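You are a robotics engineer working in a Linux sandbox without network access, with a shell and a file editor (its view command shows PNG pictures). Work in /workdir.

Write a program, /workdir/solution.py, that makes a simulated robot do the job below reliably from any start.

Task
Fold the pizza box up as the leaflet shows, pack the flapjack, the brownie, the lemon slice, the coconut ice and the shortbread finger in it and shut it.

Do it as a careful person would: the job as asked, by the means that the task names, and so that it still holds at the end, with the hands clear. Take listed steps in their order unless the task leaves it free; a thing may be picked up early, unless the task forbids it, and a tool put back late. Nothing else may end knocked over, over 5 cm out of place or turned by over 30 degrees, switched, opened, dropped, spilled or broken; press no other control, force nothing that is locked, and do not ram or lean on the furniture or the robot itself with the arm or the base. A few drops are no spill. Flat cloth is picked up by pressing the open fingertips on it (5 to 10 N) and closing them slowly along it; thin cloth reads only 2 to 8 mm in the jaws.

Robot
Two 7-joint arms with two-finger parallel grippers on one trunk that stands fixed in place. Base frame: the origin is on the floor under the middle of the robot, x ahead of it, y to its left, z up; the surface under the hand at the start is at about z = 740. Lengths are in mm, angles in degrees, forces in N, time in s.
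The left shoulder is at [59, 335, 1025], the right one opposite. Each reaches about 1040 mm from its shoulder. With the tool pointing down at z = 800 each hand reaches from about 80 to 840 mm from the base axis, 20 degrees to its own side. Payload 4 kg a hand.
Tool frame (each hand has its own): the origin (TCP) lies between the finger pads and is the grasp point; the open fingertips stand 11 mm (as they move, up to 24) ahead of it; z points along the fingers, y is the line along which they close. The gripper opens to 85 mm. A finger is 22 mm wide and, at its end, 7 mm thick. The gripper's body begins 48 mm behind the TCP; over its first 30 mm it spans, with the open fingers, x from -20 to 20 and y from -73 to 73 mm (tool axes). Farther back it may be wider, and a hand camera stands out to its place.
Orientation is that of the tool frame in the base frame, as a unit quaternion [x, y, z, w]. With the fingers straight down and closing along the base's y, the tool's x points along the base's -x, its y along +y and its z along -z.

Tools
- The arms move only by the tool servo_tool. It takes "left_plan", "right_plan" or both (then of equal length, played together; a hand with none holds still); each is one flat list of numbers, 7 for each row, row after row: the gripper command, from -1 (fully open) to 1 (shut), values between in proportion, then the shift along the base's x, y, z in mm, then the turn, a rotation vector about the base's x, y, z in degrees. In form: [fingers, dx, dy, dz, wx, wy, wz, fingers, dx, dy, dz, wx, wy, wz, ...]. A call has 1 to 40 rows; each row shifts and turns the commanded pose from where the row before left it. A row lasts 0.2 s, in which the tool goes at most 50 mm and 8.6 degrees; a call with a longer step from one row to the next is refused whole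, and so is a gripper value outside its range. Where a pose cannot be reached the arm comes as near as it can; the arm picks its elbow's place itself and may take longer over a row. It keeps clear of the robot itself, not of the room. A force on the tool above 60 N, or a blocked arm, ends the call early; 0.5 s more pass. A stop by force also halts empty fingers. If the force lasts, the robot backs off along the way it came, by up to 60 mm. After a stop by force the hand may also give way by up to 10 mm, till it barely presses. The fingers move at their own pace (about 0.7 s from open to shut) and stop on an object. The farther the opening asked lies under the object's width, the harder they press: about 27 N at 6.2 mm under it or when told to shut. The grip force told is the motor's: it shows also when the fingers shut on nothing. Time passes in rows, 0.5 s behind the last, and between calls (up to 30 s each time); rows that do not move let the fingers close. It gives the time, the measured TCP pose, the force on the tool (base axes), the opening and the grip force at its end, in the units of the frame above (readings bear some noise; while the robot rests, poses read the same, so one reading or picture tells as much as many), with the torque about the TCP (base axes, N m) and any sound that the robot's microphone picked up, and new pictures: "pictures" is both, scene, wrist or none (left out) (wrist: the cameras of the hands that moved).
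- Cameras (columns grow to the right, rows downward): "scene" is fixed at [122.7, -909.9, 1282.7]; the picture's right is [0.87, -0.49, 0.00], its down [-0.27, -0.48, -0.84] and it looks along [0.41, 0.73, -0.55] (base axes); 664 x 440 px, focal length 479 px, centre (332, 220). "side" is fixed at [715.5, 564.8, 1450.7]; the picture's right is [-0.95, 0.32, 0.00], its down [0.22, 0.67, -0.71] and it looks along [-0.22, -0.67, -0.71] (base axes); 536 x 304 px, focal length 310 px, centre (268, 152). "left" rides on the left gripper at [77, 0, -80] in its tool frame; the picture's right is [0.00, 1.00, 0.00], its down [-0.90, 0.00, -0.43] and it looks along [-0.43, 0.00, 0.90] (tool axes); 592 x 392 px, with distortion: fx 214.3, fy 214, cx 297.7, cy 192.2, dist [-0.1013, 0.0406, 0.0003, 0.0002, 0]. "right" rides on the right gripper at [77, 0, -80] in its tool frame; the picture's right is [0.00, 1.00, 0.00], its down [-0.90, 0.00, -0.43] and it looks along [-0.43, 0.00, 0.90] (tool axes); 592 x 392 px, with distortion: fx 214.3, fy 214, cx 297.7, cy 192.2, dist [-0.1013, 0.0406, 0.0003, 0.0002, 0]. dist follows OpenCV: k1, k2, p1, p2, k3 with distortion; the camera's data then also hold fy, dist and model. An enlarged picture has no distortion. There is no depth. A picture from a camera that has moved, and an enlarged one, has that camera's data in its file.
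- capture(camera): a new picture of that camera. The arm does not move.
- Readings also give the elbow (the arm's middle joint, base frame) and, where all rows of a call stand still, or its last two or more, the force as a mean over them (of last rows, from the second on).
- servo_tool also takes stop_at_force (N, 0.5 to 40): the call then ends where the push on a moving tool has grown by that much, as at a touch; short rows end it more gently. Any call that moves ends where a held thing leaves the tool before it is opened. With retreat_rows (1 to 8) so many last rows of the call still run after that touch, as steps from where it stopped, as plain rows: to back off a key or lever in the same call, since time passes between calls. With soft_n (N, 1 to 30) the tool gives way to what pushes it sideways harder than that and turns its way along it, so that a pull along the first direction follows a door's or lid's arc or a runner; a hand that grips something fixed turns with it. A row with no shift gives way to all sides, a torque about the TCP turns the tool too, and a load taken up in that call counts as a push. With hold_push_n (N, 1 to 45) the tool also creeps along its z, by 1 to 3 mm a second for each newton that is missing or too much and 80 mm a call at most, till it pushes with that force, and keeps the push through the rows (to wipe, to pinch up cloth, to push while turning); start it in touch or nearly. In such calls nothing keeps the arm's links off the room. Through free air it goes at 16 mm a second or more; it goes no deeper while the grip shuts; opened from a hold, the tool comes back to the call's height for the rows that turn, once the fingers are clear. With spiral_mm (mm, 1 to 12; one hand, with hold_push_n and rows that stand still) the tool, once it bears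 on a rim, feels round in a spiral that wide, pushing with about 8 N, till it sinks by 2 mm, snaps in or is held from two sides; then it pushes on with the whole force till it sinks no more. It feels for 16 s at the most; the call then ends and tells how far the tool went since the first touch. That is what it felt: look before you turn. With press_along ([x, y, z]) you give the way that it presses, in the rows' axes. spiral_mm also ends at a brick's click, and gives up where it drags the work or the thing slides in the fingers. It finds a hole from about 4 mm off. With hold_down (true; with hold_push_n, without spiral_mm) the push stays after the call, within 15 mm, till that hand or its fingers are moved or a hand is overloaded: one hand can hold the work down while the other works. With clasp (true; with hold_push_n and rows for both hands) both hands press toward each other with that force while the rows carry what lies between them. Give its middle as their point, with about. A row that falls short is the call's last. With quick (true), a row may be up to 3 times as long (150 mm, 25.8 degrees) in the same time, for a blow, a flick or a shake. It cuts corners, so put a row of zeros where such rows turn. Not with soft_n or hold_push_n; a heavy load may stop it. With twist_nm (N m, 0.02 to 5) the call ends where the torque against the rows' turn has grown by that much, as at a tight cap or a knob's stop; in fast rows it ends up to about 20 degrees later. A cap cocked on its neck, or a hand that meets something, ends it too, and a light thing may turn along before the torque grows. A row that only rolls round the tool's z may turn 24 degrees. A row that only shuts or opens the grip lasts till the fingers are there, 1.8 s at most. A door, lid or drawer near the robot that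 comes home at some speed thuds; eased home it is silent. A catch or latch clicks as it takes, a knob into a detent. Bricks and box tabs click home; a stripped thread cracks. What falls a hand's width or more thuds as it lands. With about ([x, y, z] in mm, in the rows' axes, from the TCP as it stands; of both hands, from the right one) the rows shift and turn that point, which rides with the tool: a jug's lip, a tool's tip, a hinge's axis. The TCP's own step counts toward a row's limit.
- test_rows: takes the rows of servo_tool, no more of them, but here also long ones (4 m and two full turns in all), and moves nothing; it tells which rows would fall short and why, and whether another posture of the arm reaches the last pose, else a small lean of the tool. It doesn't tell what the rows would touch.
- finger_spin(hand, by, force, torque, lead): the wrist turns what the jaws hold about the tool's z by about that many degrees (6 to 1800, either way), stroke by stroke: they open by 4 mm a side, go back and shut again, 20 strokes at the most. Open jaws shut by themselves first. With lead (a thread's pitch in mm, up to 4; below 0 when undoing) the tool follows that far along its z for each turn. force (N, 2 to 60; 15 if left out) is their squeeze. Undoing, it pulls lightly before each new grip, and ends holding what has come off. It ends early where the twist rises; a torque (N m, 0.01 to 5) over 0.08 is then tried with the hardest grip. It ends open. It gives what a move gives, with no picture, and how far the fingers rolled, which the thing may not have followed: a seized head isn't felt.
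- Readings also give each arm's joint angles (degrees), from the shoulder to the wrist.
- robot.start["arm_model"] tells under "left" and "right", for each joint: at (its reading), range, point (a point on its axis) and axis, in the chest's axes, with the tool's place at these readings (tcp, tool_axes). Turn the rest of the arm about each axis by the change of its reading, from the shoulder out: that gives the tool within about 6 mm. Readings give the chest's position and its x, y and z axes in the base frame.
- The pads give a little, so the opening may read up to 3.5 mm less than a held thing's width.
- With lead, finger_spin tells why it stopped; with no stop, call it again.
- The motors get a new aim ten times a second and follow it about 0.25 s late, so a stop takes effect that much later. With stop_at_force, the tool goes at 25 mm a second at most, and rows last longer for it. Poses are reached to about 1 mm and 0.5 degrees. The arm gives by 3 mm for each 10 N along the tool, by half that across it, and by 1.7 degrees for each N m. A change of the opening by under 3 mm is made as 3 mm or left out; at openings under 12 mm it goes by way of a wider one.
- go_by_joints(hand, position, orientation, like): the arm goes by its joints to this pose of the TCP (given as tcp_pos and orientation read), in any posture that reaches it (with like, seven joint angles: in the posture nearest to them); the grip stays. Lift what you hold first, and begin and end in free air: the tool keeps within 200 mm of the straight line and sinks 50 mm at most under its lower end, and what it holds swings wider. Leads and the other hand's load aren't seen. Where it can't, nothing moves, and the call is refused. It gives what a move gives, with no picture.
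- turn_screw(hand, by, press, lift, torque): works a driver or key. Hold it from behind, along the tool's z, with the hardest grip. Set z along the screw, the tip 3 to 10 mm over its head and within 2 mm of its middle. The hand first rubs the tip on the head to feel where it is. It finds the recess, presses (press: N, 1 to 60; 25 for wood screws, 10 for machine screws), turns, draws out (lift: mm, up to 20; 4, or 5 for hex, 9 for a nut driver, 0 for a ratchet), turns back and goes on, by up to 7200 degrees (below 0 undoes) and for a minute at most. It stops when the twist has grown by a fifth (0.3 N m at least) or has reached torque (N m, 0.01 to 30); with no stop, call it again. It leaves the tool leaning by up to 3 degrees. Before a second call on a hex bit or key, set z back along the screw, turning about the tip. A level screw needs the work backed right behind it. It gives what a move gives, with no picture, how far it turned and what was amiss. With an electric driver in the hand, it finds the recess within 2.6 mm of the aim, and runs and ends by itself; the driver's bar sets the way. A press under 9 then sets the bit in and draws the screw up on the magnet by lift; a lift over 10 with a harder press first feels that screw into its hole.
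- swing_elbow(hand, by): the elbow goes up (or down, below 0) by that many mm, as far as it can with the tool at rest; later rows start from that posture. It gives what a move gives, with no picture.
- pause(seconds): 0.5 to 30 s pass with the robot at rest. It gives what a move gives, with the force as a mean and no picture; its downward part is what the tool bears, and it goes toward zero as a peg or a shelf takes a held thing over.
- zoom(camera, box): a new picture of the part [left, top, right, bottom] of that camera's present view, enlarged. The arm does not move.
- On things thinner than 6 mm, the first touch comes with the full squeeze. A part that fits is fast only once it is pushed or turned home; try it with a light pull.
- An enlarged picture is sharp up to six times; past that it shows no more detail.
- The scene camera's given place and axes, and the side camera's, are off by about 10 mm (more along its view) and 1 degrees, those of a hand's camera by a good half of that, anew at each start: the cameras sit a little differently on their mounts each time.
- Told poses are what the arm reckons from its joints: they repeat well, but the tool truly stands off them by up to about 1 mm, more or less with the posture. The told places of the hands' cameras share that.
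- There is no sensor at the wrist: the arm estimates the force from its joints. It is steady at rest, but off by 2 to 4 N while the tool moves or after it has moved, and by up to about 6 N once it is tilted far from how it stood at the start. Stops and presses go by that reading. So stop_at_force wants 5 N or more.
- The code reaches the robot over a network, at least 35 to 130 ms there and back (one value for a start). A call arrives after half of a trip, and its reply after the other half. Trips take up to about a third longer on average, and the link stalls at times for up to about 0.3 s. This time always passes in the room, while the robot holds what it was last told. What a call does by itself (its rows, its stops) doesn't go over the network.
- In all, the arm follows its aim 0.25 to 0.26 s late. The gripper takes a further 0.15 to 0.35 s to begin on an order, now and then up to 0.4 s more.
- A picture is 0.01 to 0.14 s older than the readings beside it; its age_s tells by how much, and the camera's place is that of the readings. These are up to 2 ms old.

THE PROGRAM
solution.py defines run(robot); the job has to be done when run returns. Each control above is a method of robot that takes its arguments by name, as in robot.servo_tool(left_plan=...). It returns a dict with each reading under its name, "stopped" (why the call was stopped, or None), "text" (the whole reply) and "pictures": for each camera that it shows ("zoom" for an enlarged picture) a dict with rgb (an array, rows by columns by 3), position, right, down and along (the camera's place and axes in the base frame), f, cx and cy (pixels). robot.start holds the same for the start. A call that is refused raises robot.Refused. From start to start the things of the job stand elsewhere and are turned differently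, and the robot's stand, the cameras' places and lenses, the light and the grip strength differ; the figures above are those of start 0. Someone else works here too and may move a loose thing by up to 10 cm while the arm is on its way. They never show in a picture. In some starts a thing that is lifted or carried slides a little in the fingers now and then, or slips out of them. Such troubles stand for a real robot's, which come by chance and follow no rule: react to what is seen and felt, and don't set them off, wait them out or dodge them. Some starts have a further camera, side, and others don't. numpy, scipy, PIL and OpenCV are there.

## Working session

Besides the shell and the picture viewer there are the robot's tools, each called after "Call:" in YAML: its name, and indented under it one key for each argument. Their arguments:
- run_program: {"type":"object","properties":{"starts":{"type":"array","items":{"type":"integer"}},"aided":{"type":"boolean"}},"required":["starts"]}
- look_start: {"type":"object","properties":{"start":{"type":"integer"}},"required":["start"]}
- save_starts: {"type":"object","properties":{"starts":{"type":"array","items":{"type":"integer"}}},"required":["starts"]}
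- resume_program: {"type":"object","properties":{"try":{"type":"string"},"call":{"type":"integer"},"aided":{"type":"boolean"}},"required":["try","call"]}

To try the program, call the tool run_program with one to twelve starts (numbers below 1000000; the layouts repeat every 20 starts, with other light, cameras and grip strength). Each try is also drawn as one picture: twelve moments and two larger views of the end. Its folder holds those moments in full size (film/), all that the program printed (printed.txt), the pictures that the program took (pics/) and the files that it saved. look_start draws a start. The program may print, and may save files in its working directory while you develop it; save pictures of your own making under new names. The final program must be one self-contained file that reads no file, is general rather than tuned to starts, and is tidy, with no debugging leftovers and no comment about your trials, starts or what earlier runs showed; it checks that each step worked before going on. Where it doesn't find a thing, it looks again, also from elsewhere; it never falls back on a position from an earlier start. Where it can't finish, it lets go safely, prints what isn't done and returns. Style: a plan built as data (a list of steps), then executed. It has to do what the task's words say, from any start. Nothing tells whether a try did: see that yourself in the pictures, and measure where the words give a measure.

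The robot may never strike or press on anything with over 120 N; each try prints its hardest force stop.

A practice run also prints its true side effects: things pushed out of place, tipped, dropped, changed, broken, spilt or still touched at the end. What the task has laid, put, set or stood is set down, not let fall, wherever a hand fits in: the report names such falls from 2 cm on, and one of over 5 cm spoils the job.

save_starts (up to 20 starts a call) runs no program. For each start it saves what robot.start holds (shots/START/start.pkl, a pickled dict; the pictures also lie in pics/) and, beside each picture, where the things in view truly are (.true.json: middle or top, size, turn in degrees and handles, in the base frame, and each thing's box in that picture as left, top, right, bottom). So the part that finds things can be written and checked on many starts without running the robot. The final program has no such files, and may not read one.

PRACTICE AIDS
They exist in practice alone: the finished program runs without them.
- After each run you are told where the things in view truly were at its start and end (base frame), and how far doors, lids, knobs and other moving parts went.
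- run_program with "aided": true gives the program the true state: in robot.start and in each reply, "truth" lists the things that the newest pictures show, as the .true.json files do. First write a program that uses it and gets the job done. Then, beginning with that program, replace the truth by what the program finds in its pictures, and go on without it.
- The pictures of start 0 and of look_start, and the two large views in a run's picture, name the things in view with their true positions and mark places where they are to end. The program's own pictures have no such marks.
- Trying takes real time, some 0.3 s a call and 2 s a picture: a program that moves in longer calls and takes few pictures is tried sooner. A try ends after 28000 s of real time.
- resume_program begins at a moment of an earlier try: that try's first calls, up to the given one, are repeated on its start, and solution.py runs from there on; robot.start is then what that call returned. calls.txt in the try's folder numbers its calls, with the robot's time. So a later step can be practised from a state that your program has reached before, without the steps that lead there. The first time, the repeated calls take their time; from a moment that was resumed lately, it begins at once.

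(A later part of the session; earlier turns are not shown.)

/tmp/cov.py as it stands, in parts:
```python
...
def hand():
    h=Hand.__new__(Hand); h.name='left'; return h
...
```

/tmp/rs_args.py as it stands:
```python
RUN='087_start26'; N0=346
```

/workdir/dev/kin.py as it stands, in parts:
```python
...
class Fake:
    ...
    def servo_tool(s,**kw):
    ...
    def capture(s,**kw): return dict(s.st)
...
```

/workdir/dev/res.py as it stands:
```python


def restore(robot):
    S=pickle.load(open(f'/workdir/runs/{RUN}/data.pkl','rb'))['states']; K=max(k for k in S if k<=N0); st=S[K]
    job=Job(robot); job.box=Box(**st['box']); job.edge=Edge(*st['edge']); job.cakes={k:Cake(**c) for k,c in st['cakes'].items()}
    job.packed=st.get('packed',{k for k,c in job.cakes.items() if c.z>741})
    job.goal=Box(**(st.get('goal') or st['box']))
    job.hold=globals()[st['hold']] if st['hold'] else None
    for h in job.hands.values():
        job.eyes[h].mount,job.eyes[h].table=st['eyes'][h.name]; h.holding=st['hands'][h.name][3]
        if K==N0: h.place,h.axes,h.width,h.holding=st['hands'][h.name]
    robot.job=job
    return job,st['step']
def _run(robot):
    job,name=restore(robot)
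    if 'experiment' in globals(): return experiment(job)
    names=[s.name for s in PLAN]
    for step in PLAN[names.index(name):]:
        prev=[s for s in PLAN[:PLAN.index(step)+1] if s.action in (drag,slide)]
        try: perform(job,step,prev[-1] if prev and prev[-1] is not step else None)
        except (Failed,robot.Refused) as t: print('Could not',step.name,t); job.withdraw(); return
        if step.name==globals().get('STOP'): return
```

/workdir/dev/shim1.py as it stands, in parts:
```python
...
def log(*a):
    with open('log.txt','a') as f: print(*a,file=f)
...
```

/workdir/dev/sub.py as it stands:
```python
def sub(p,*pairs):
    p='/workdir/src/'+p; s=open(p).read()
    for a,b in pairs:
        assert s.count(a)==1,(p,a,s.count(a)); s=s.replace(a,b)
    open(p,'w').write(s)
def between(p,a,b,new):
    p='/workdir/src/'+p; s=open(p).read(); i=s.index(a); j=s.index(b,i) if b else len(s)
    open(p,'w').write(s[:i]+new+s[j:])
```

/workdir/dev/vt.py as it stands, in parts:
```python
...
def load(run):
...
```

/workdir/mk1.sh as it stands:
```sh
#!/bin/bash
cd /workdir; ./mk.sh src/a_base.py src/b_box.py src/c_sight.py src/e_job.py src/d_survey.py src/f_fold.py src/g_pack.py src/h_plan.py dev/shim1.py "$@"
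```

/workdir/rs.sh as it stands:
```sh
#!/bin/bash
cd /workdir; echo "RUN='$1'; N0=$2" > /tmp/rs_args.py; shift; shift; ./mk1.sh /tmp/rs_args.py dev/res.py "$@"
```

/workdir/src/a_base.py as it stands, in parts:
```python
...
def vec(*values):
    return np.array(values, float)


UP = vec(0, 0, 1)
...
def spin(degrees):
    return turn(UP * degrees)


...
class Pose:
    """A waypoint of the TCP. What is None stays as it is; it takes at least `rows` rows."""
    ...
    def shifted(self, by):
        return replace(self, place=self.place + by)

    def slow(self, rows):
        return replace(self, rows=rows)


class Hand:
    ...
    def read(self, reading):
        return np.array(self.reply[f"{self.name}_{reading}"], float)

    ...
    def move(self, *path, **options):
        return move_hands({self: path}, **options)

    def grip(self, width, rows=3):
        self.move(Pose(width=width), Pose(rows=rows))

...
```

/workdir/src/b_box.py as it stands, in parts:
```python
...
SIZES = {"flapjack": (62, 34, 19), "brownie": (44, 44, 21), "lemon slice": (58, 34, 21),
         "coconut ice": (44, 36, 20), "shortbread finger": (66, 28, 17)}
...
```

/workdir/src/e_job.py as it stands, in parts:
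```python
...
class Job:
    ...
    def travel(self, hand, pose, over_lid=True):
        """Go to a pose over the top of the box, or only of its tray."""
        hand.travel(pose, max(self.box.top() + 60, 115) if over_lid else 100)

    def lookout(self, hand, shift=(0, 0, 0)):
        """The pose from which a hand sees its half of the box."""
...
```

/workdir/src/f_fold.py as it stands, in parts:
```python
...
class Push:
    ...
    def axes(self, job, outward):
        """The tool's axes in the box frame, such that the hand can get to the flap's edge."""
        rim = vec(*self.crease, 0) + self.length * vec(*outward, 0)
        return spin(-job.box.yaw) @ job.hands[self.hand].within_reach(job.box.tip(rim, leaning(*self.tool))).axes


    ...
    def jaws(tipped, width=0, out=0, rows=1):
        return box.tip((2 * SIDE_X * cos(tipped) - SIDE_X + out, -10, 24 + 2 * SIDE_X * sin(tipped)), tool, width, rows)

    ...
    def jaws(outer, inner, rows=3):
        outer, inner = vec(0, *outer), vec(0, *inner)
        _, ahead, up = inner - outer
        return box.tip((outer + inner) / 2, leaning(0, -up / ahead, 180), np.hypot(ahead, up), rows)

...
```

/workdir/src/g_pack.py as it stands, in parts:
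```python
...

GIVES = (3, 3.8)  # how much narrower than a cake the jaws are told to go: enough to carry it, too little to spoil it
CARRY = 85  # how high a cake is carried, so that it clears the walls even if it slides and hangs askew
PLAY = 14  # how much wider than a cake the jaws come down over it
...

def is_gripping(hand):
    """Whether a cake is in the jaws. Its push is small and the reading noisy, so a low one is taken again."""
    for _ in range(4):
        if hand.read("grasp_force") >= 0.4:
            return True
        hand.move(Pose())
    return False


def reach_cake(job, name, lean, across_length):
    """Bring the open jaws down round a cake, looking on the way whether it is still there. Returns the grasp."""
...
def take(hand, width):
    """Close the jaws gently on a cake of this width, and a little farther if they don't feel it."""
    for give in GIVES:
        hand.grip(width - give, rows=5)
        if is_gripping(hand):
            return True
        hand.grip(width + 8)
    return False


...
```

```bash
cd /workdir; cat > /tmp/x6.py <<'E'
def experiment(job):
    h=job.left; r=job.robot; r.step='x'
    job.travel(job.right, job.lookout(job.right, (0, 70, 0)))
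    def rel(name):
        r.capture(camera='left'); t=r.new.get(name)
        if not t: return 'unseen'
        ax=Rotation.from_quat(h.read('orientation')).as_matrix()
        return f"{ax.T@(vec(*t['centre'])-h.read('tcp_pos'))} t{t['tilt']:.0f}"
    for name in SIZES:
        az,w0=reach_cake(job,name,15,False); log(name,w0); P=Pose(h.place.copy(),h.axes.copy())
        for give in (1.0,1.0,0.7,0.7):
            h.grip(w0-give,rows=5); fs=[float(h.read('grasp_force'))]; w=h.read('width')-w0; a=rel(name)
            up=P.shifted(90*UP); far=Pose(vec(430,-60,P.place[2]+110),spin(-40)@P.axes)
            h.move(up,far); fs.append(float(h.read('grasp_force')))
            for k in range(3): h.move(Pose()); fs.append(float(h.read('grasp_force')))
            h.move(up); fs.append(float(h.read('grasp_force'))); b=rel(name)
            h.move(P.shifted(16*UP),P.shifted(0.7*UP).slow(3)); h.grip(w0+14); h.move(P)
            log('  ',give,f'w{w:.1f}',fs,a,b)
        h.move(Pose(h.place+100*UP))
E
./rs.sh 087_start26 346 /tmp/x6.py
```

```text
(no output)
```

Call:
resume_program:
  try: "087_start26"
  call: 346
  aided: true

```text
start 26: the program ran to its end; ended at 892 s after 251 calls; force stops 0; side effects: wj coconut broken; picture: runs/097_start26/film.png
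truly, at the start (base frame, mm): pizza box middle [360.0, -161.0, 741.0], turned -163.0 degrees; flapjack middle [434.0, 159.0, 749.0], turned -28.0 degrees; pizza box inside top [361.0, -163.0, 743.0], turned -163.0 degrees; brownie middle [276.0, 90.0, 750.0], turned -92.0 degrees; lemon slice middle [403.0, 247.0, 750.0], turned 40.0 degrees; coconut ice middle [605.0, 201.0, 750.0], turned 29.0 degrees; shortbread finger middle [590.0, 64.0, 748.0], turned 76.0 degrees; box leaflet middle [698.0, -230.0, 873.0], turned -89.0 degrees; pizza box left side middle [471.0, -128.0, 741.0], turned to 0.0 degrees (shut 90.0, open 0.0); pizza box left back ear middle [505.0, -243.0, 741.0], turned to 0.0 degrees (shut 90.0, open 0.0); pizza box back wall middle [395.0, -277.0, 741.0], turned to -0.0 degrees (shut 90.0, open 0.0); pizza box left front ear middle [436.0, -11.0, 741.0], turned to -0.0 degrees (shut 90.0, open 0.0); pizza box left lid wing middle [530.0, -361.0, 741.0], turned to 0.0 degrees (shut 90.0, open 0.0); pizza box front wall middle [326.0, -45.0, 741.0], turned to -0.0 degrees (shut 90.0, open 0.0); pizza box lid middle [428.0, -388.0, 741.0], turned to 0.0 degrees (shut 90.0, open 0.0); pizza box wall top middle [318.0, -19.0, 741.0], turned to -0.0 degrees (shut 90.0, open 0.0)
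truly, at the end (base frame, mm): pizza box middle [435.0, -200.0, 741.0], turned -180.0 degrees; flapjack middle [433.0, 158.0, 749.0], turned -27.0 degrees; pizza box inside top [435.0, -202.0, 743.0], turned -180.0 degrees; brownie middle [276.0, 92.0, 750.0], turned -92.0 degrees; lemon slice middle [402.0, 249.0, 750.0], turned 40.0 degrees; coconut ice middle [610.0, 207.0, 748.0], turned 29.0 degrees; shortbread finger middle [589.0, 65.0, 748.0], turned 75.0 degrees; pizza box lid flap middle [438.0, -506.0, 834.0], turned to 101.0 degrees (shut 90.0, open 0.0); pizza box lid middle [437.0, -429.0, 787.0], turned to -0.0 degrees (shut 90.0, open 0.0); pizza box right lid wing middle [338.0, -428.0, 802.0], turned to 49.6 degrees (shut 90.0, open 0.0); pizza box left front ear middle [497.0, -106.0, 766.0], turned to 89.6 degrees (shut 90.0, open 0.0); pizza box left lid wing middle [535.0, -426.0, 803.0], turned to 56.0 degrees (shut 90.0, open 0.0); pizza box wall top middle [435.0, -107.0, 790.0], turned to 81.3 degrees (shut 90.0, open 0.0); pizza box front wall middle [435.0, -104.0, 766.0], turned to 89.5 degrees (shut 90.0, open 0.0); pizza box inner wall middle [435.0, -111.0, 767.0], turned to 97.7 degrees (shut 90.0, open 0.0); pizza box back wall middle [436.0, -320.0, 749.0], turned to 19.0 degrees (shut 90.0, open 0.0)
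truly, parts that move: pizza box left side turns from 90 (shut) to 0 (open) degrees: 0 at the start, 0 to 89.9 on the way, 89.9 at the end; pizza box left back ear turns from 90 (shut) to 0 (open) degrees: 0 at the start, 0 to 96.2 on the way, 96.2 at the end; pizza box back wall turns from 90 (shut) to 0 (open) degrees: -0 at the start, -0 to 19 on the way, 19 at the end; pizza box left front ear turns from 90 (shut) to 0 (open) degrees: -0 at the start, -0 to 89.6 on the way, 89.6 at the end; pizza box left lid wing turns from 90 (shut) to 0 (open) degrees: 0 at the start, 0 to 56 on the way, 56 at the end; pizza box front wall turns from 90 (shut) to 0 (open) degrees: -0 at the start, -0 to 89.5 on the way, 89.5 at the end; pizza box lid turns from 90 (shut) to 0 (open) degrees: 0 at the start, 0 to 0 on the way, -0 at the end; pizza box wall top turns from 90 (shut) to 0 (open) degrees: -0 at the start, -0 to 81.3 on the way, 81.3 at the end
```

```bash
cd /workdir && grep -v misfit runs/097_start26/log.txt
```

```text
flapjack 34
   1.0 w0.0 [0.7, 0.7, 0.6, 0.6, 1.4, 1.6] [ 0.5  0.3 17.9] t0 [ 0.1  0.3 18.1] t0
   1.0 w-0.9 [1.3, 1.1, 0.8, 1.1, 0.9, 1.3] [-0.1  0.2 18.2] t0 [ 0.4 -0.3 18.2] t0
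   0.7 w-0.4 [1.1, 0.7, 0.8, 1.1, 1.6, 1.0] [-0.1  0.5 17.1] t0 [-0.2 -0.4 17.3] t0
   0.7 w0.0 [0.4, 0.8, 0.7, 0.6, 0.9, 0.6] [ 0.  -0.1 18.6] t0 [ 0.3  0.1 18.3] t0
brownie 44
   1.0 w-0.4 [0.9, 0.8, 0.9, 0.7, 1.1, 0.9] [-1.2  0.1 15.1] t0 [-1.9 -0.1 16. ] t0
   1.0 w-0.4 [1.1, 1.8, 1.0, 0.7, 1.1, 1.2] [-1.8  0.3 15.6] t0 [-1.9 -0.3 16.8] t1
   0.7 w-0.1 [0.1, 0.9, 0.3, 0.7, 0.5, 1.1] [-1.6 -0.2 14.8] t0 [-1.5  0.2 14.6] t0
   0.7 w-0.4 [1.1, 0.6, 1.2, 1.3, 0.9, 1.1] [-1.8 -0.  15.7] t0 [-2.3 -0.2 15.3] t0
lemon slice 34
   1.0 w0.0 [0.8, 0.7, 1.2, 0.7, 1.0, 0.6] [-1.6  0.1 14.9] t0 [-2.6 -0.2 16. ] t0
   1.0 w0.0 [0.8, 1.1, 0.4, 0.6, 0.4, 1.1] [-1.3  0.1 14.6] t0 [-1.9  0.1 15.7] t0
   0.7 w0.0 [0.2, 0.2, 0.1, 0.0, 0.1, 0.1] [-1.2 -0.3 15.7] t0 [-25.3  -1.4 102.4] t0
   0.7 w-0.4 [0.9, 1.3, 0.9, 1.0, 1.1, 1.5] [-2.2  0.2 16.2] t0 [-2.4  0.4 17.3] t0
coconut ice 36
   1.0 w-0.5 [1.0, 0.9, 0.5, 1.3, 0.9, 1.1] [-1.9 -0.2 16.8] t0 [-2.7  0.2 16.9] t0
   1.0 w0.0 [0.8, 0.7, 0.5, 0.7, 0.8, 0.1] [-1.6  0.5 15.7] t0 [-1.9 -0.5 16.3] t0
   [533] off left 7/1 [ -1.  60. -21.  64.   8.  68. 136.] [-3.5 -0.7 13.4]
   [534] off left 9/1 [ -2.  60. -21.  64.   9.  68. 136.] [-1.2 -0.3 -0.4]
   0.7 w0.0 [0.5, 0.1, 0.1, 0.0, 0.1, 0.0] [-1.8 -0.1 16.3] t0 [-31.9  -3.  101.9] t0
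   0.7 w-0.5 [0.6, 1.2, 0.7, 1.3, 0.3, 0.9] [-8.2  0.3 16.2] t1 [-11.9   2.   25.2] t6
shortbread finger 28
   1.0 w0.1 [1.1, 0.7, 0.8, 1.0, 1.2, 1.5] [-0.1 -0.4 19.1] t0 [-0.1 -0.  18.7] t0
   1.0 w-0.4 [1.2, 0.4, 0.9, 0.8, 1.0, 1.1] [-0.8 -0.2 19.3] t0 [-0.2 -0.4 19.2] t0
   0.7 w0.1 [0.8, 0.6, 1.2, 1.0, 1.2, 0.9] [-0.4 -0.3 17.4] t0 [ 0.1 -0.1 17.4] t0
   0.7 w0.1 [0.1, 1.1, 0.7, 0.6, 0.4, 0.6] [-0.7  0.3 19.2] t0 [-0.3  0.4 18.8] t0
end 597 892.0 real 422
```

```bash
cd /workdir; cat > /tmp/e.py <<'E'
import sys; sys.path.insert(0,'dev')
from sub import sub
sub('g_pack.py',
('''GIVES = (3, 3.8)  # how much narrower than a cake the jaws are told to go: enough to carry it, too little to spoil it
''','''GIVES = (1, 1, 1, 1, 1.3, 1.3, 2, 2.8)  # how much narrower than a cake the jaws go; past 1 they may squeeze hard
'''),
('''def is_gripping(hand):
    """Whether a cake is in the jaws. Its push is small and the reading noisy, so a low one is taken again."""
    for _ in range(4):
        if hand.read("grasp_force") >= 0.4:
            return True
        hand.move(Pose())
    return False
''','''def grip_forces(hand, count):
    """Readings of the grip force, one after another. A cake's push is small, and a single one is noisy."""
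    for index in range(count):
        if index:
            hand.move(Pose())
        yield float(hand.read("grasp_force"))


def is_gripping(hand):
    return any(force >= 0.4 for force in grip_forces(hand, 6))
'''),
('''    """Close the jaws gently on a cake of this width, and a little farther if they don't feel it."""
    for give in GIVES:
        hand.grip(width - give, rows=5)
        if is_gripping(hand):
            return True
''','''    """Close the jaws gently on a cake of this width, anew until they have sunk in a little and feel it."""
    for give in GIVES:
        hand.grip(width - give, rows=5)
        if hand.read("width") < width - 0.25 and np.mean(list(grip_forces(hand, 3))) >= 0.55:
            return True
'''))
E
python /tmp/e.py && cat sm.sh && ./mk1.sh && grep -n "^pack the flapjack" runs/092_start57/log.txt runs/076_start19/log.txt runs/076_start31/log.txt; awk 'length>120' src/*.py
```

```text
#!/bin/bash
# compact summary of anomalies in runs
for d in "$@"; do echo "== $d $(tail -1 runs/$d/log.txt)"; python - runs/$d/log.txt <<'P'
import sys,re
step=''
for l in open(sys.argv[1]):
    l=l.rstrip()
    if not l.startswith(' '): step=l.split(' j3')[0]; continue
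    bad=any(k in l for k in ('stop:','CLOSE','REFUSED','ELBOW','WEAK','WITHDRAW','LOST','short by','ERR','reach ','cakes ')) 
    if 'cakes ' in l and step.startswith('find the cakes') and l.count(' m')==5 and max(map(int,re.findall(r' e(\d+)',l)+[0]))<6 and max(map(float,re.findall(r' m(-?[\d.]+)',l)))<2.2: bad=False
    if m:=re.search(r'misfit ([-\d.]+) d=\[(.*?)\] ?(?:err=\[(.*?)\])?',l):
        d=[abs(float(x)) for x in m[2].split()]; e=[abs(float(x)) for x in (m[3] or '0').split()]
        bad=float(m[1])>2.2 or max(d)>9 or max(e)>7
    if m:=re.search(r'grip w [\d.]+ f ([\d.]+)',l): bad=float(m[1])<0.4 or float(m[1])>4
    if m:=re.search(r'q=(\d+)/([\d.]+)',l): bad|=float(m[2])<0.85 or int(m[1])<70
    if m:=re.search(r'\] box .*d=\[(.*?)\]',l): bad|=max(abs(float(x)) for x in m[1].split())>(36 if 'bring' in step or 'slide' in step else 12)
    if m:=re.search(r'gap (\d+) links \((\d), (\d)',l): bad=int(m[1])<(100 if m[2]==m[3]=='6' else 130)
    if m:=re.search(r'off \w+ (\d+)/(\d+)',l): bad=int(m[1])>13 or int(m[2])>4
    if bad: print(' ',step[:26],'|',l.strip()[:150])
P
done
runs/092_start57/log.txt:76:pack the flapjack @315 j3 11 -48
runs/076_start19/log.txt:88:pack the flapjack @349 j3 2 -36
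runs/076_start31/log.txt:88:pack the flapjack @365 j3 3 -35
```

Call:
run_program:
  starts: [57,19,56,59]
  aided: true

```text
start 57: the program ran to its end; ended at 855 s after 480 calls; force stops 0; side effects: none; picture: runs/098_start57/film.png
truly, at the start (base frame, mm): pizza box middle [396.0, -184.0, 741.0], turned -179.0 degrees; flapjack middle [294.0, 90.0, 749.0], turned -89.0 degrees; pizza box inside top [396.0, -186.0, 743.0], turned -179.0 degrees; brownie middle [559.0, 271.0, 750.0], turned 154.0 degrees; lemon slice middle [491.0, 138.0, 750.0], turned 53.0 degrees; coconut ice middle [552.0, 31.0, 750.0], turned -61.0 degrees; shortbread finger middle [316.0, 230.0, 748.0], turned 95.0 degrees; pizza box left side middle [512.0, -183.0, 741.0], turned to 0.0 degrees (shut 90.0, open 0.0); pizza box left back ear middle [513.0, -303.0, 741.0], turned to 0.0 degrees (shut 90.0, open 0.0); pizza box left front ear middle [511.0, -60.0, 741.0], turned to -0.0 degrees (shut 90.0, open 0.0); pizza box back wall middle [398.0, -305.0, 741.0], turned to -0.0 degrees (shut 90.0, open 0.0); pizza box front wall middle [395.0, -63.0, 741.0], turned to -0.0 degrees (shut 90.0, open 0.0); pizza box wall top middle [395.0, -36.0, 741.0], turned to -0.0 degrees (shut 90.0, open 0.0); box leaflet middle [791.0, -171.0, 873.0], turned -88.0 degrees; pizza box inner wall middle [395.0, -9.0, 741.0], turned to 0.0 degrees (shut 90.0, open 0.0); pizza box right side middle [281.0, -185.0, 741.0], turned to 0.0 degrees (shut 90.0, open 0.0)
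truly, at the end (base frame, mm): pizza box middle [456.0, -117.0, 741.0], turned 166.0 degrees; flapjack middle [482.0, -165.0, 752.0], turned 76.0 degrees; pizza box inside top [456.0, -119.0, 743.0], turned 166.0 degrees; brownie middle [408.0, -162.0, 753.0], turned 76.0 degrees; lemon slice middle [499.0, -93.0, 753.0], turned 76.0 degrees; coconut ice middle [434.0, -57.0, 753.0], turned -15.0 degrees; shortbread finger middle [421.0, -106.0, 751.0], turned -14.0 degrees; pizza box wall top middle [479.0, -27.0, 790.0], turned to 80.8 degrees (shut 90.0, open 0.0); pizza box front wall middle [480.0, -24.0, 766.0], turned to 89.5 degrees (shut 90.0, open 0.0); pizza box inner wall middle [478.0, -30.0, 767.0], turned to 98.2 degrees (shut 90.0, open 0.0); pizza box lid flap middle [476.0, -38.0, 765.0], turned to 102.0 degrees (shut 90.0, open 0.0); pizza box right front ear middle [419.0, -11.0, 766.0], turned to 89.6 degrees (shut 90.0, open 0.0); pizza box back wall middle [432.0, -211.0, 766.0], turned to 90.7 degrees (shut 90.0, open 0.0); pizza box left front ear middle [540.0, -42.0, 766.0], turned to 89.6 degrees (shut 90.0, open 0.0); pizza box right back ear middle [371.0, -188.0, 766.0], turned to 96.9 degrees (shut 90.0, open 0.0); pizza box left back ear middle [497.0, -221.0, 766.0], turned to 95.9 degrees (shut 90.0, open 0.0)
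truly, parts that move: pizza box left side turns from 90 (shut) to 0 (open) degrees: 0 at the start, -0.1 to 145.8 on the way, 89.5 at the end; pizza box left back ear turns from 90 (shut) to 0 (open) degrees: 0 at the start, -26.9 to 163.1 on the way, 95.9 at the end; pizza box left front ear turns from 90 (shut) to 0 (open) degrees: -0 at the start, -26.9 to 149.2 on the way, 89.6 at the end; pizza box back wall turns from 90 (shut) to 0 (open) degrees: -0 at the start, -0.2 to 90.7 on the way, 90.7 at the end; pizza box front wall turns from 90 (shut) to 0 (open) degrees: -0 at the start, -0 to 92.3 on the way, 89.5 at the end; pizza box wall top turns from 90 (shut) to 0 (open) degrees: -0 at the start, -0 to 97.7 on the way, 80.8 at the end; pizza box inner wall turns from 90 (shut) to 0 (open) degrees: 0 at the start, 0 to 108.9 on the way, 98.2 at the end; pizza box right side turns from 90 (shut) to 0 (open) degrees: 0 at the start, 0 to 146.5 on the way, 89.5 at the end
The box is folded, packed and shut.

start 19: the program ran to its end; ended at 802 s after 486 calls; force stops 0; side effects: none; picture: runs/098_start19/film.png
truly, at the start (base frame, mm): pizza box middle [501.0, -216.0, 741.0], turned 144.0 degrees; flapjack middle [643.0, 120.0, 749.0], turned 128.0 degrees; pizza box inside top [500.0, -217.0, 743.0], turned 144.0 degrees; brownie middle [486.0, 177.0, 750.0], turned 118.0 degrees; lemon slice middle [635.0, 43.0, 750.0], turned 168.0 degrees; coconut ice middle [379.0, 22.0, 750.0], turned 40.0 degrees; shortbread finger middle [375.0, 132.0, 748.0], turned 99.0 degrees; pizza box front wall middle [571.0, -117.0, 741.0], turned to -0.0 degrees (shut 90.0, open 0.0); pizza box right side middle [407.0, -148.0, 741.0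], turned to 0.0 degrees (shut 90.0, open 0.0); pizza box left side middle [595.0, -283.0, 741.0], turned to 0.0 degrees (shut 90.0, open 0.0); pizza box back wall middle [431.0, -314.0, 741.0], turned to -0.0 degrees (shut 90.0, open 0.0); pizza box wall top middle [587.0, -95.0, 741.0], turned to -0.0 degrees (shut 90.0, open 0.0); pizza box right front ear middle [478.0, -49.0, 741.0], turned to -0.0 degrees (shut 90.0, open 0.0); pizza box left front ear middle [666.0, -183.0, 741.0], turned to -0.0 degrees (shut 90.0, open 0.0); pizza box inner wall middle [603.0, -73.0, 741.0], turned to 0.0 degrees (shut 90.0, open 0.0); pizza box right back ear middle [337.0, -246.0, 741.0], turned to 0.0 degrees (shut 90.0, open 0.0)
truly, at the end (base frame, mm): pizza box middle [457.0, -115.0, 741.0], turned 165.0 degrees; flapjack middle [481.0, -166.0, 752.0], turned 75.0 degrees; pizza box inside top [456.0, -117.0, 743.0], turned 165.0 degrees; brownie middle [409.0, -157.0, 753.0], turned 76.0 degrees; lemon slice middle [500.0, -92.0, 753.0], turned 76.0 degrees; coconut ice middle [435.0, -55.0, 753.0], turned -15.0 degrees; shortbread finger middle [423.0, -104.0, 751.0], turned 166.0 degrees; pizza box wall top middle [481.0, -25.0, 790.0], turned to 80.6 degrees (shut 90.0, open 0.0); pizza box front wall middle [481.0, -21.0, 766.0], turned to 89.5 degrees (shut 90.0, open 0.0); pizza box inner wall middle [480.0, -28.0, 767.0], turned to 98.5 degrees (shut 90.0, open 0.0); pizza box lid flap middle [478.0, -36.0, 766.0], turned to 102.9 degrees (shut 90.0, open 0.0); pizza box right front ear middle [420.0, -9.0, 766.0], turned to 89.6 degrees (shut 90.0, open 0.0); pizza box back wall middle [432.0, -208.0, 766.0], turned to 90.7 degrees (shut 90.0, open 0.0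); pizza box left front ear middle [541.0, -41.0, 766.0], turned to 89.6 degrees (shut 90.0, open 0.0); pizza box right back ear middle [371.0, -186.0, 766.0], turned to 97.0 degrees (shut 90.0, open 0.0); pizza box lid middle [456.0, -119.0, 787.0], turned to 90.7 degrees (shut 90.0, open 0.0)
truly, parts that move: pizza box front wall turns from 90 (shut) to 0 (open) degrees: -0 at the start, -0 to 92.4 on the way, 89.5 at the end; pizza box right side turns from 90 (shut) to 0 (open) degrees: 0 at the start, 0 to 144.2 on the way, 89.4 at the end; pizza box left side turns from 90 (shut) to 0 (open) degrees: 0 at the start, -0.1 to 145.9 on the way, 89.4 at the end; pizza box back wall turns from 90 (shut) to 0 (open) degrees: -0 at the start, -0.1 to 90.7 on the way, 90.7 at the end; pizza box wall top turns from 90 (shut) to 0 (open) degrees: -0 at the start, -0 to 98.6 on the way, 80.6 at the end; pizza box right front ear turns from 90 (shut) to 0 (open) degrees: -0 at the start, -22.7 to 146.3 on the way, 89.6 at the end; pizza box left front ear turns from 90 (shut) to 0 (open) degrees: -0 at the start, -27.2 to 148.3 on the way, 89.6 at the end; pizza box inner wall turns from 90 (shut) to 0 (open) degrees: 0 at the start, 0 to 108.8 on the way, 98.5 at the end
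The box is folded, packed and shut.

start 56: the program ran to its end; ended at 820 s after 496 calls; force stops 0; side effects: brownie was let fall 4 cm into its place; picture: runs/098_start56/film.png
truly, at the start (base frame, mm): pizza box middle [427.0, -295.0, 741.0], turned -176.0 degrees; flapjack middle [625.0, -96.0, 749.0], turned -177.0 degrees; pizza box inside top [427.0, -297.0, 743.0], turned -176.0 degrees; brownie middle [475.0, 204.0, 750.0], turned -2.0 degrees; lemon slice middle [590.0, 62.0, 750.0], turned -37.0 degrees; coconut ice middle [458.0, 42.0, 750.0], turned 46.0 degrees; shortbread finger middle [351.0, 108.0, 748.0], turned -14.0 degrees; pizza box left side middle [542.0, -288.0, 741.0], turned to 0.0 degrees (shut 90.0, open 0.0); pizza box left front ear middle [534.0, -166.0, 741.0], turned to -0.0 degrees (shut 90.0, open 0.0); pizza box front wall middle [419.0, -175.0, 741.0], turned to -0.0 degrees (shut 90.0, open 0.0); pizza box wall top middle [418.0, -147.0, 741.0], turned to -0.0 degrees (shut 90.0, open 0.0); pizza box inner wall middle [416.0, -120.0, 741.0], turned to 0.0 degrees (shut 90.0, open 0.0); pizza box left back ear middle [550.0, -408.0, 741.0], turned to 0.0 degrees (shut 90.0, open 0.0); pizza box back wall middle [435.0, -416.0, 741.0], turned to -0.0 degrees (shut 90.0, open 0.0); pizza box right side middle [312.0, -302.0, 741.0], turned to 0.0 degrees (shut 90.0, open 0.0); pizza box right front ear middle [304.0, -180.0, 741.0], turned to -0.0 degrees (shut 90.0, open 0.0)
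truly, at the end (base frame, mm): pizza box middle [457.0, -116.0, 741.0], turned 165.0 degrees; flapjack middle [481.0, -165.0, 752.0], turned 75.0 degrees; pizza box inside top [457.0, -117.0, 743.0], turned 165.0 degrees; brownie middle [409.0, -159.0, 753.0], turned -15.0 degrees; lemon slice middle [501.0, -92.0, 753.0], turned -105.0 degrees; coconut ice middle [435.0, -55.0, 753.0], turned -16.0 degrees; shortbread finger middle [424.0, -104.0, 751.0], turned -15.0 degrees; pizza box wall top middle [481.0, -25.0, 790.0], turned to 80.7 degrees (shut 90.0, open 0.0); pizza box front wall middle [482.0, -22.0, 766.0], turned to 89.5 degrees (shut 90.0, open 0.0); pizza box inner wall middle [480.0, -29.0, 767.0], turned to 98.4 degrees (shut 90.0, open 0.0); pizza box right front ear middle [421.0, -9.0, 766.0], turned to 89.6 degrees (shut 90.0, open 0.0); pizza box lid flap middle [478.0, -37.0, 765.0], turned to 102.9 degrees (shut 90.0, open 0.0); pizza box back wall middle [432.0, -209.0, 766.0], turned to 90.7 degrees (shut 90.0, open 0.0); pizza box right back ear middle [371.0, -186.0, 766.0], turned to 96.1 degrees (shut 90.0, open 0.0); pizza box left front ear middle [541.0, -42.0, 766.0], turned to 89.6 degrees (shut 90.0, open 0.0); pizza box left back ear middle [496.0, -220.0, 766.0], turned to 96.1 degrees (shut 90.0, open 0.0)
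truly, parts that move: pizza box left side turns from 90 (shut) to 0 (open) degrees: 0 at the start, 0 to 146.6 on the way, 89.5 at the end; pizza box left front ear turns from 90 (shut) to 0 (open) degrees: -0 at the start, -27.9 to 147.1 on the way, 89.6 at the end; pizza box front wall turns from 90 (shut) to 0 (open) degrees: -0 at the start, -0 to 92.5 on the way, 89.5 at the end; pizza box wall top turns from 90 (shut) to 0 (open) degrees: -0 at the start, -0 to 97.8 on the way, 80.7 at the end; pizza box inner wall turns from 90 (shut) to 0 (open) degrees: 0 at the start, 0 to 108.9 on the way, 98.4 at the end; pizza box left back ear turns from 90 (shut) to 0 (open) degrees: 0 at the start, -27.9 to 163.5 on the way, 96.1 at the end; pizza box back wall turns from 90 (shut) to 0 (open) degrees: -0 at the start, -0.1 to 90.7 on the way, 90.7 at the end; pizza box right side turns from 90 (shut) to 0 (open) degrees: 0 at the start, 0 to 144.3 on the way, 89.5 at the end
The box is folded, packed and shut.

start 59: the program ran to its end; ended at 806 s after 489 calls; force stops 0; side effects: none; picture: runs/098_start59/film.png
truly, at the start (base frame, mm): pizza box middle [501.0, -216.0, 741.0], turned 144.0 degrees; flapjack middle [643.0, 120.0, 749.0], turned 128.0 degrees; pizza box inside top [500.0, -217.0, 743.0], turned 144.0 degrees; brownie middle [486.0, 177.0, 750.0], turned 118.0 degrees; lemon slice middle [635.0, 43.0, 750.0], turned 168.0 degrees; coconut ice middle [379.0, 22.0, 750.0], turned 40.0 degrees; shortbread finger middle [375.0, 132.0, 748.0], turned 99.0 degrees; pizza box front wall middle [571.0, -117.0, 741.0], turned to -0.0 degrees (shut 90.0, open 0.0); pizza box right side middle [407.0, -148.0, 741.0],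 turned to 0.0 degrees (shut 90.0, open 0.0); pizza box wall top middle [587.0, -95.0, 741.0], turned to -0.0 degrees (shut 90.0, open 0.0); pizza box left side middle [595.0, -283.0, 741.0], turned to 0.0 degrees (shut 90.0, open 0.0); pizza box right front ear middle [478.0, -49.0, 741.0], turned to -0.0 degrees (shut 90.0, open 0.0); pizza box inner wall middle [603.0, -73.0, 741.0], turned to 0.0 degrees (shut 90.0, open 0.0); pizza box back wall middle [431.0, -314.0, 741.0], turned to -0.0 degrees (shut 90.0, open 0.0); pizza box left front ear middle [666.0, -183.0, 741.0], turned to -0.0 degrees (shut 90.0, open 0.0); pizza box right back ear middle [337.0, -246.0, 741.0], turned to 0.0 degrees (shut 90.0, open 0.0)
truly, at the end (base frame, mm): pizza box middle [456.0, -118.0, 741.0], turned 165.0 degrees; flapjack middle [481.0, -168.0, 752.0], turned 75.0 degrees; pizza box inside top [456.0, -119.0, 743.0], turned 165.0 degrees; brownie middle [408.0, -163.0, 753.0], turned 76.0 degrees; lemon slice middle [499.0, -96.0, 753.0], turned 75.0 degrees; coconut ice middle [434.0, -61.0, 753.0], turned -15.0 degrees; shortbread finger middle [421.0, -109.0, 751.0], turned 165.0 degrees; pizza box wall top middle [480.0, -27.0, 790.0], turned to 80.6 degrees (shut 90.0, open 0.0); pizza box front wall middle [481.0, -24.0, 766.0], turned to 89.5 degrees (shut 90.0, open 0.0); pizza box inner wall middle [479.0, -31.0, 767.0], turned to 98.4 degrees (shut 90.0, open 0.0); pizza box lid flap middle [478.0, -38.0, 765.0], turned to 101.7 degrees (shut 90.0, open 0.0); pizza box right front ear middle [420.0, -12.0, 766.0], turned to 89.6 degrees (shut 90.0, open 0.0); pizza box back wall middle [432.0, -211.0, 766.0], turned to 90.7 degrees (shut 90.0, open 0.0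); pizza box right back ear middle [371.0, -188.0, 766.0], turned to 97.3 degrees (shut 90.0, open 0.0); pizza box left front ear middle [541.0, -44.0, 766.0], turned to 89.6 degrees (shut 90.0, open 0.0); pizza box left back ear middle [496.0, -222.0, 766.0], turned to 96.7 degrees (shut 90.0, open 0.0)
truly, parts that move: pizza box front wall turns from 90 (shut) to 0 (open) degrees: -0 at the start, -0 to 92.3 on the way, 89.5 at the end; pizza box right side turns from 90 (shut) to 0 (open) degrees: 0 at the start, 0 to 143.9 on the way, 89.5 at the end; pizza box wall top turns from 90 (shut) to 0 (open) degrees: -0 at the start, -0 to 97.8 on the way, 80.6 at the end; pizza box left side turns from 90 (shut) to 0 (open) degrees: 0 at the start, 0 to 146.7 on the way, 89.5 at the end; pizza box right front ear turns from 90 (shut) to 0 (open) degrees: -0 at the start, -21.7 to 146.4 on the way, 89.6 at the end; pizza box inner wall turns from 90 (shut) to 0 (open) degrees: 0 at the start, 0 to 108.8 on the way, 98.4 at the end; pizza box back wall turns from 90 (shut) to 0 (open) degrees: -0 at the start, -0 to 90.8 on the way, 90.7 at the end; pizza box left front ear turns from 90 (shut) to 0 (open) degrees: -0 at the start, -27.9 to 149.3 on the way, 89.6 at the end
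The box is folded, packed and shut.
```

```bash
cd /workdir; for s in 57 19 56 59; do echo "== $s"; awk '/^pack the/{c=1; printf "\n%s:", $3} /^bring the box bet/{c=0} c&&/grip w/{printf " %s/%s", $4,$6} c&&/stop:/{printf " STOP(%s)", $6} c&&/cakes /{printf " RECOUNT"}' runs/098_start$s/log.txt; echo; done; ./sm.sh 098_start57 098_start19 098_start56 098_start59
```

```text
== 57

flapjack: 33.7/0.5
brownie: 44.0/0.4 43.1/0.7
lemon: STOP(6) 32.8/0.0 33.2/0.9
coconut: 43.6/0.6 44.0/0.4 43.1/1.2
shortbread: 27.5/1.1
== 19

flapjack: 33.2/0.9
brownie: 43.5/1.1
lemon: 33.6/1.3
coconut: 44.0/0.4 43.3/0.5
shortbread: 27.6/0.6
== 56

flapjack: 33.6/0.2 33.6/1.0
brownie: 43.7/0.5 RECOUNT 43.7/0.0 43.7/0.4 RECOUNT 43.7/0.3
lemon: 32.9/0.9
coconut: 43.2/1.1
shortbread: 27.1/0.9
== 59

flapjack: 33.1/0.6
brownie: RECOUNT 43.2/0.2 43.5/0.1 43.5/1.1
lemon: 33.9/0.8 33.1/1.1
coconut: 43.5/0.6
shortbread: 27.5/0.6
== 098_start57 end 480 854.2 real 1263
  fold the left wing @286 | [299] CLOSE look False d=[0. 0. 0.] q=194/0.69
  pack the lemon slice @388 | [394] stop: stopped in row 6 (left hand): the held thing left the tool; the commanded pose is now the
  pack the lemon slice @388 | [394] grip w 32.8 f 0.0
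== 098_start19 end 486 802.0 real 1216
== 098_start56 end 496 819.7 real 1204
  fold the left wing @247 | [261] CLOSE look True d=[ 2.1 -2.5 -1.2] q=247/0.93
  pack the flapjack @315 | [322] grip w 33.6 f 0.2
  pack the brownie @336 | [362] cakes co 458,43 m1.4 e1 br 475,202 m1.7 e1 le 591,62 m1.4 e1 sh 351,108 m1.8 e1
  pack the brownie @336 | [368] grip w 43.7 f 0.0
  pack the brownie @336 | [394] cakes co 458,42 m1.4 e1 le 591,62 m1.4 e1 sh 350,108 m1.9 e1 br 397,-255 m1.9 e4
  pack the brownie @336 | [400] grip w 43.7 f 0.3
== 098_start59 end 489 805.8 real 1275
  slide the box back onto th | [333] box 373,-255/180.0 d=[-2. 37. -1.] q=449/0.99  BW=16
  pack the flapjack @349 | [366] flap misfit 1.52 d=[  0.5   0.5 -10. ] err=[ 1.1 -0.6]
  pack the brownie @366 | [370] brow misfit 4.41 d=[ 25.8  22.8 -24.2] err=[-60.5   8. ]
  pack the brownie @366 | [378] cakes br 572,191 m1.0 e1 co 378,22 m1.7 e1 le 636,43 m1.8 e1 sh 375,132 m2.1 e1
  pack the brownie @366 | [384] grip w 43.2 f 0.2
  pack the brownie @366 | [388] grip w 43.5 f 0.1
```

```bash
cd /workdir; awk '/^pack the brownie/{c=1} /^pack the lemon/{c=0} c' runs/098_start56/log.txt | cut -c1-140; sed -n 340,410p runs/098_start56/calls.txt | awk '{printf "%s:%.1f%s ", $1,$2-p,substr($4,1,1); p=$2}'; python - <<'E'
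import pickle,glob,json,numpy as np
D=pickle.load(open('runs/098_start56/data.pkl','rb'))
for p in D['pics']:
    if 338<=p['n']<=412 and p['cam']=='left':
        t=p['truth']['brownie']; print(p['n'],np.round(t['centre']),round(t['yaw']),round(t['tilt']),t.get('size'),end=' | ')
S={}
for f in glob.glob('shots/*/pics/*.true.json')+glob.glob('shots/*/*.true.json'):
    J=json.load(open(f)); J=J if isinstance(J,list) else J.get('things',J)
    for t in J:
        if isinstance(t,dict) and t['name'] in('brownie','flapjack','lemon slice','coconut ice','shortbread finger'): S.setdefault(t['name'],set()).add(tuple(t['size']))
print(S)
E
```

```text
pack the brownie @336 j3 -15 -37
   [338] brow misfit 0.84 d=[-2.  -0.2  0. ] err=[-1.2 -0.5]
   [340] brow misfit 1.02 d=[ 0.  -0.2  0.8] err=[-1.2 -0.8]
   [342] grip w 43.7 f 0.5
   [362] cakes co 458,43 m1.4 e1 br 475,202 m1.7 e1 le 591,62 m1.4 e1 sh 351,108 m1.8 e1
   [364] brow misfit 1.15 d=[ 0.   0.2 -0.8] err=[ 0.6 -0.2]
   [366] brow misfit 1.01 d=[-0.8 -0.5  0.2] err=[-0.2 -0.8]
   [368] grip w 43.7 f 0.0
   [372] grip w 43.7 f 0.4
   [394] cakes co 458,42 m1.4 e1 le 591,62 m1.4 e1 sh 350,108 m1.9 e1 br 397,-255 m1.9 e4
   [396] brow misfit 1.76 d=[1.8 3.  1.8] err=[-0.2 -0.2]
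   [398] brow misfit 1.95 d=[-0.5  0.8 -2. ] err=[-0.7  0.5]
   [400] grip w 43.7 f 0.3
   [410] brow misfit 1.74 d=[0.  0.  2.2] err=[ 0.3 -0.2]
340:601.5c 341:1.3s 342:2.1s 343:0.8s 344:0.8s 345:3.5s 346:0.1c 347:0.0c 348:1.0s 349:0.8s 350:0.7s 351:0.9s 352:0.8s 353:1.7s 354:1.0s 355:3.8s 356:0.0c 357:2.0s 358:0.1c 359:3.4s 360:0.1c 361:2.2s 362:0.0c 363:7.2s 364:0.1c 365:1.3s 366:0.1c 367:1.2s 368:2.2s 369:0.8s 370:0.7s 371:1.8s 372:2.2s 373:0.7s 374:0.8s 375:3.4s 376:0.0c 377:0.1c 378:1.8s 379:0.8s 380:0.7s 381:0.8s 382:0.8s 383:0.7s 384:1.8s 385:1.0s 386:3.8s 387:0.0c 388:2.0s 389:0.1c 390:3.4s 391:0.1c 392:2.1s 393:0.8s 394:0.1c 395:7.9s 396:0.1c 397:1.2s 398:0.1c 399:1.2s 400:2.6s 401:0.8s 402:0.7s 403:1.4s 404:0.1c 405:0.1c 406:1.7s 407:1.4s 408:1.7s 409:1.0s 410:0.1c 338 [475. 204. 750.] -2 0 [44.0, 44.0, 21.0] | 340 [475. 204. 750.] -2 0 [44.0, 44.0, 21.0] | 346 [474. 203. 750.] 43 0 [44.0, 44.0, 21.0] | 356 [474. 203. 750.] 43 0 [44.0, 44.0, 21.0] | 358 [474. 203. 750.] 43 0 [44.0, 44.0, 21.0] | 360 [474. 203. 750.] 43 0 [44.0, 44.0, 21.0] | 362 [474. 203. 750.] 43 0 [44.0, 44.0, 21.0] | 364 [474. 203. 750.] 43 0 [44.0, 44.0, 21.0] | 366 [474. 203. 750.] 43 0 [44.0, 44.0, 21.0] | 376 [ 397. -254.  825.] 0 4 [44.0, 44.0, 21.0] | 387 [ 399. -252.  753.] 0 0 [44.0, 44.0, 21.0] | 389 [ 399. -252.  753.] 0 0 [44.0, 44.0, 21.0] | 391 [ 399. -252.  753.] 0 0 [44.0, 44.0, 21.0] | 394 [ 399. -252.  753.] 0 0 [44.0, 44.0, 21.0] | 396 [ 399. -252.  753.] 0 0 [44.0, 44.0, 21.0] | 398 [ 399. -252.  753.] 0 0 [44.0, 44.0, 21.0] | 404 [ 399. -255.  837.] 0 0 [44.0, 44.0, 21.0] | 410 [ 398. -254.  753.] 0 0 [44.0, 44.0, 21.0] | 412 [ 398. -254.  753.] 0 0 [44.0, 44.0, 21.0] | {'flapjack': {(62.0, 34.0, 19.0)}, 'brownie': {(44.0, 44.0, 21.0)}, 'lemon slice': {(58.0, 34.0, 21.0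)}, 'coconut ice': {(44.0, 36.0, 20.0)}, 'shortbread finger': {(66.0, 28.0, 17.0)}}
```

```bash
cd /workdir && cat > /tmp/e.py <<'E'
import sys; sys.path.insert(0,'dev')
from sub import sub
sub('g_pack.py',
('''GIVES = (1, 1, 1, 1, 1.3, 1.3, 2, 2.8)  # how much narrower than a cake the jaws go; past 1 they may squeeze hard
''','''GIVES = (1.2, 1.2, 1.2, 1.2, 1.5, 1.5, 2.1, 2.8)  # how much narrower than a cake the jaws go, try by try; more may dent it
SINK = 0.7  # how far the jaws must have sunk into a cake to carry it
'''),
('width - 0.25','width - SINK'))
E
python /tmp/e.py; cat > /tmp/x6.py <<'E'
def experiment(job):
    h=job.left; r=job.robot; r.step='x'
    job.travel(job.right, job.lookout(job.right, (0, 70, 0)))
    def rel(name):
        r.capture(camera='left'); t=r.new.get(name)
        ax=Rotation.from_quat(h.read('orientation')).as_matrix()
        return ax.T@(vec(*t['centre'])-h.read('tcp_pos')),t['tilt']
    for name in SIZES:
        az,w0=reach_cake(job,name,15,False); P=Pose(h.place.copy(),h.axes.copy()); out=[]
        for k in range(6):
            n=r.n; ok=take(h,w0); w=h.read('width')-w0; n=r.n-n; a,_=rel(name)
            up=P.shifted(30*UP)
            h.move(up); f=float(np.clip(1-2*h.width/85,-1,1))
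            h.reply=r.servo_tool(left_plan=[f,0,0,120,0,0,0, f,0,0,0,0,0,0, f,0,0,-120,0,0,0, f,0,0,0,0,0,0]*2,quick=True)
            h.move(up); b,t=rel(name); out.append(f'{"" if ok else "NO "}n{n} w{w:.1f} d{np.linalg.norm(b-a):.1f} t{t:.0f} |')
            if np.linalg.norm(b-a)>8: break
            h.move(P.shifted(max(b[2]-a[2],0)*UP+0.7*UP).slow(3)); h.grip(w0+14); h.move(P)
        log(name[:5],*out); h.grip(w0+14); h.move(Pose(h.place+100*UP))
E
./rs.sh 098_start56 315 /tmp/x6.py
```

```text
(no output)
```

Call:
resume_program:
  try: "098_start56"
  call: 315
  aided: true

```text
start 56: the program ran to its end; ended at 1065 s after 410 calls; force stops 0; side effects: none; picture: runs/099_start56/film.png
truly, at the start (base frame, mm): pizza box middle [427.0, -295.0, 741.0], turned -176.0 degrees; flapjack middle [625.0, -96.0, 749.0], turned -177.0 degrees; pizza box inside top [427.0, -297.0, 743.0], turned -176.0 degrees; brownie middle [475.0, 204.0, 750.0], turned -2.0 degrees; lemon slice middle [590.0, 62.0, 750.0], turned -37.0 degrees; coconut ice middle [458.0, 42.0, 750.0], turned 46.0 degrees; shortbread finger middle [351.0, 108.0, 748.0], turned -14.0 degrees; pizza box left side middle [542.0, -288.0, 741.0], turned to 0.0 degrees (shut 90.0, open 0.0); pizza box left front ear middle [534.0, -166.0, 741.0], turned to -0.0 degrees (shut 90.0, open 0.0); pizza box front wall middle [419.0, -175.0, 741.0], turned to -0.0 degrees (shut 90.0, open 0.0); pizza box wall top middle [418.0, -147.0, 741.0], turned to -0.0 degrees (shut 90.0, open 0.0); pizza box inner wall middle [416.0, -120.0, 741.0], turned to 0.0 degrees (shut 90.0, open 0.0); pizza box left back ear middle [550.0, -408.0, 741.0], turned to 0.0 degrees (shut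 90.0, open 0.0); pizza box back wall middle [435.0, -416.0, 741.0], turned to -0.0 degrees (shut 90.0, open 0.0); pizza box right side middle [312.0, -302.0, 741.0], turned to 0.0 degrees (shut 90.0, open 0.0); pizza box right front ear middle [304.0, -180.0, 741.0], turned to -0.0 degrees (shut 90.0, open 0.0)
truly, at the end (base frame, mm): pizza box middle [434.0, -201.0, 741.0], turned 180.0 degrees; flapjack middle [624.0, -98.0, 749.0], turned -178.0 degrees; pizza box inside top [434.0, -203.0, 743.0], turned 180.0 degrees; brownie middle [475.0, 204.0, 750.0], turned -3.0 degrees; lemon slice middle [591.0, 62.0, 750.0], turned -38.0 degrees; coconut ice middle [460.0, 44.0, 750.0], turned 46.0 degrees; shortbread finger middle [351.0, 108.0, 748.0], turned -15.0 degrees; pizza box lid flap middle [433.0, -506.0, 831.0], turned to 103.1 degrees (shut 90.0, open 0.0); pizza box right lid wing middle [335.0, -428.0, 802.0], turned to 55.1 degrees (shut 90.0, open 0.0); pizza box lid middle [433.0, -430.0, 786.0], turned to -1.9 degrees (shut 90.0, open 0.0); pizza box left lid wing middle [531.0, -428.0, 802.0], turned to 54.8 degrees (shut 90.0, open 0.0); pizza box right front ear middle [372.0, -107.0, 766.0], turned to 89.6 degrees (shut 90.0, open 0.0); pizza box wall top middle [434.0, -107.0, 790.0], turned to 80.5 degrees (shut 90.0, open 0.0); pizza box front wall middle [434.0, -104.0, 766.0], turned to 89.5 degrees (shut 90.0, open 0.0); pizza box inner wall middle [434.0, -111.0, 767.0], turned to 98.5 degrees (shut 90.0, open 0.0); pizza box back wall middle [434.0, -320.0, 750.0], turned to 19.8 degrees (shut 90.0, open 0.0)
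truly, parts that move: pizza box left side turns from 90 (shut) to 0 (open) degrees: 0 at the start, 0 to 146.6 on the way, 89.6 at the end; pizza box left front ear turns from 90 (shut) to 0 (open) degrees: -0 at the start, -27.9 to 147.1 on the way, 89.6 at the end; pizza box front wall turns from 90 (shut) to 0 (open) degrees: -0 at the start, -0 to 92.5 on the way, 89.5 at the end; pizza box wall top turns from 90 (shut) to 0 (open) degrees: -0 at the start, -0 to 97.8 on the way, 80.5 at the end; pizza box inner wall turns from 90 (shut) to 0 (open) degrees: 0 at the start, 0 to 108.9 on the way, 98.5 at the end; pizza box left back ear turns from 90 (shut) to 0 (open) degrees: 0 at the start, -27.9 to 163.5 on the way, 96.1 at the end; pizza box back wall turns from 90 (shut) to 0 (open) degrees: -0 at the start, -0.1 to 22.4 on the way, 19.8 at the end; pizza box right side turns from 90 (shut) to 0 (open) degrees: 0 at the start, 0 to 144.3 on the way, 88.8 at the end
```

```bash
cd /workdir && grep -v misfit runs/099_start56/log.txt | cut -c1-200
```

```text
flapj n7 w-0.9 d1.0 t0 | n3 w-0.9 d1.1 t0 | n7 w-0.9 d0.5 t0 | n3 w-0.9 d0.7 t0 | n5 w-1.1 d1.2 t0 | n3 w-0.9 d0.8 t0 |
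brown n9 w-1.2 d0.5 t0 | n3 w-0.8 d1.1 t0 | n7 w-1.2 d0.5 t0 | n3 w-0.3 d1.0 t0 | n7 w-0.8 d0.7 t0 | n3 w-0.8 d1.3 t0 |
lemon n5 w-1.1 d0.8 t0 | n3 w-0.9 d0.4 t0 | n7 w-0.9 d0.4 t0 | n3 w-0.9 d0.8 t0 | n5 w-1.1 d1.2 t0 | n3 w-0.9 d0.6 t0 |
cocon n5 w-1.3 d0.6 t0 | n3 w-0.8 d0.8 t0 | n3 w-0.8 d2.2 t0 | n3 w-0.4 d1.3 t0 | n5 w-0.8 d1.4 t0 | n3 w-0.4 d2.2 t0 |
short n5 w-1.1 d0.8 t0 | n3 w-0.9 d0.5 t0 | n7 w-1.1 d1.1 t0 | n3 w-0.9 d0.9 t0 | n5 w-1.1 d1.1 t0 | n3 w-0.9 d0.5 t0 |
end 725 1064.5 real 536
```

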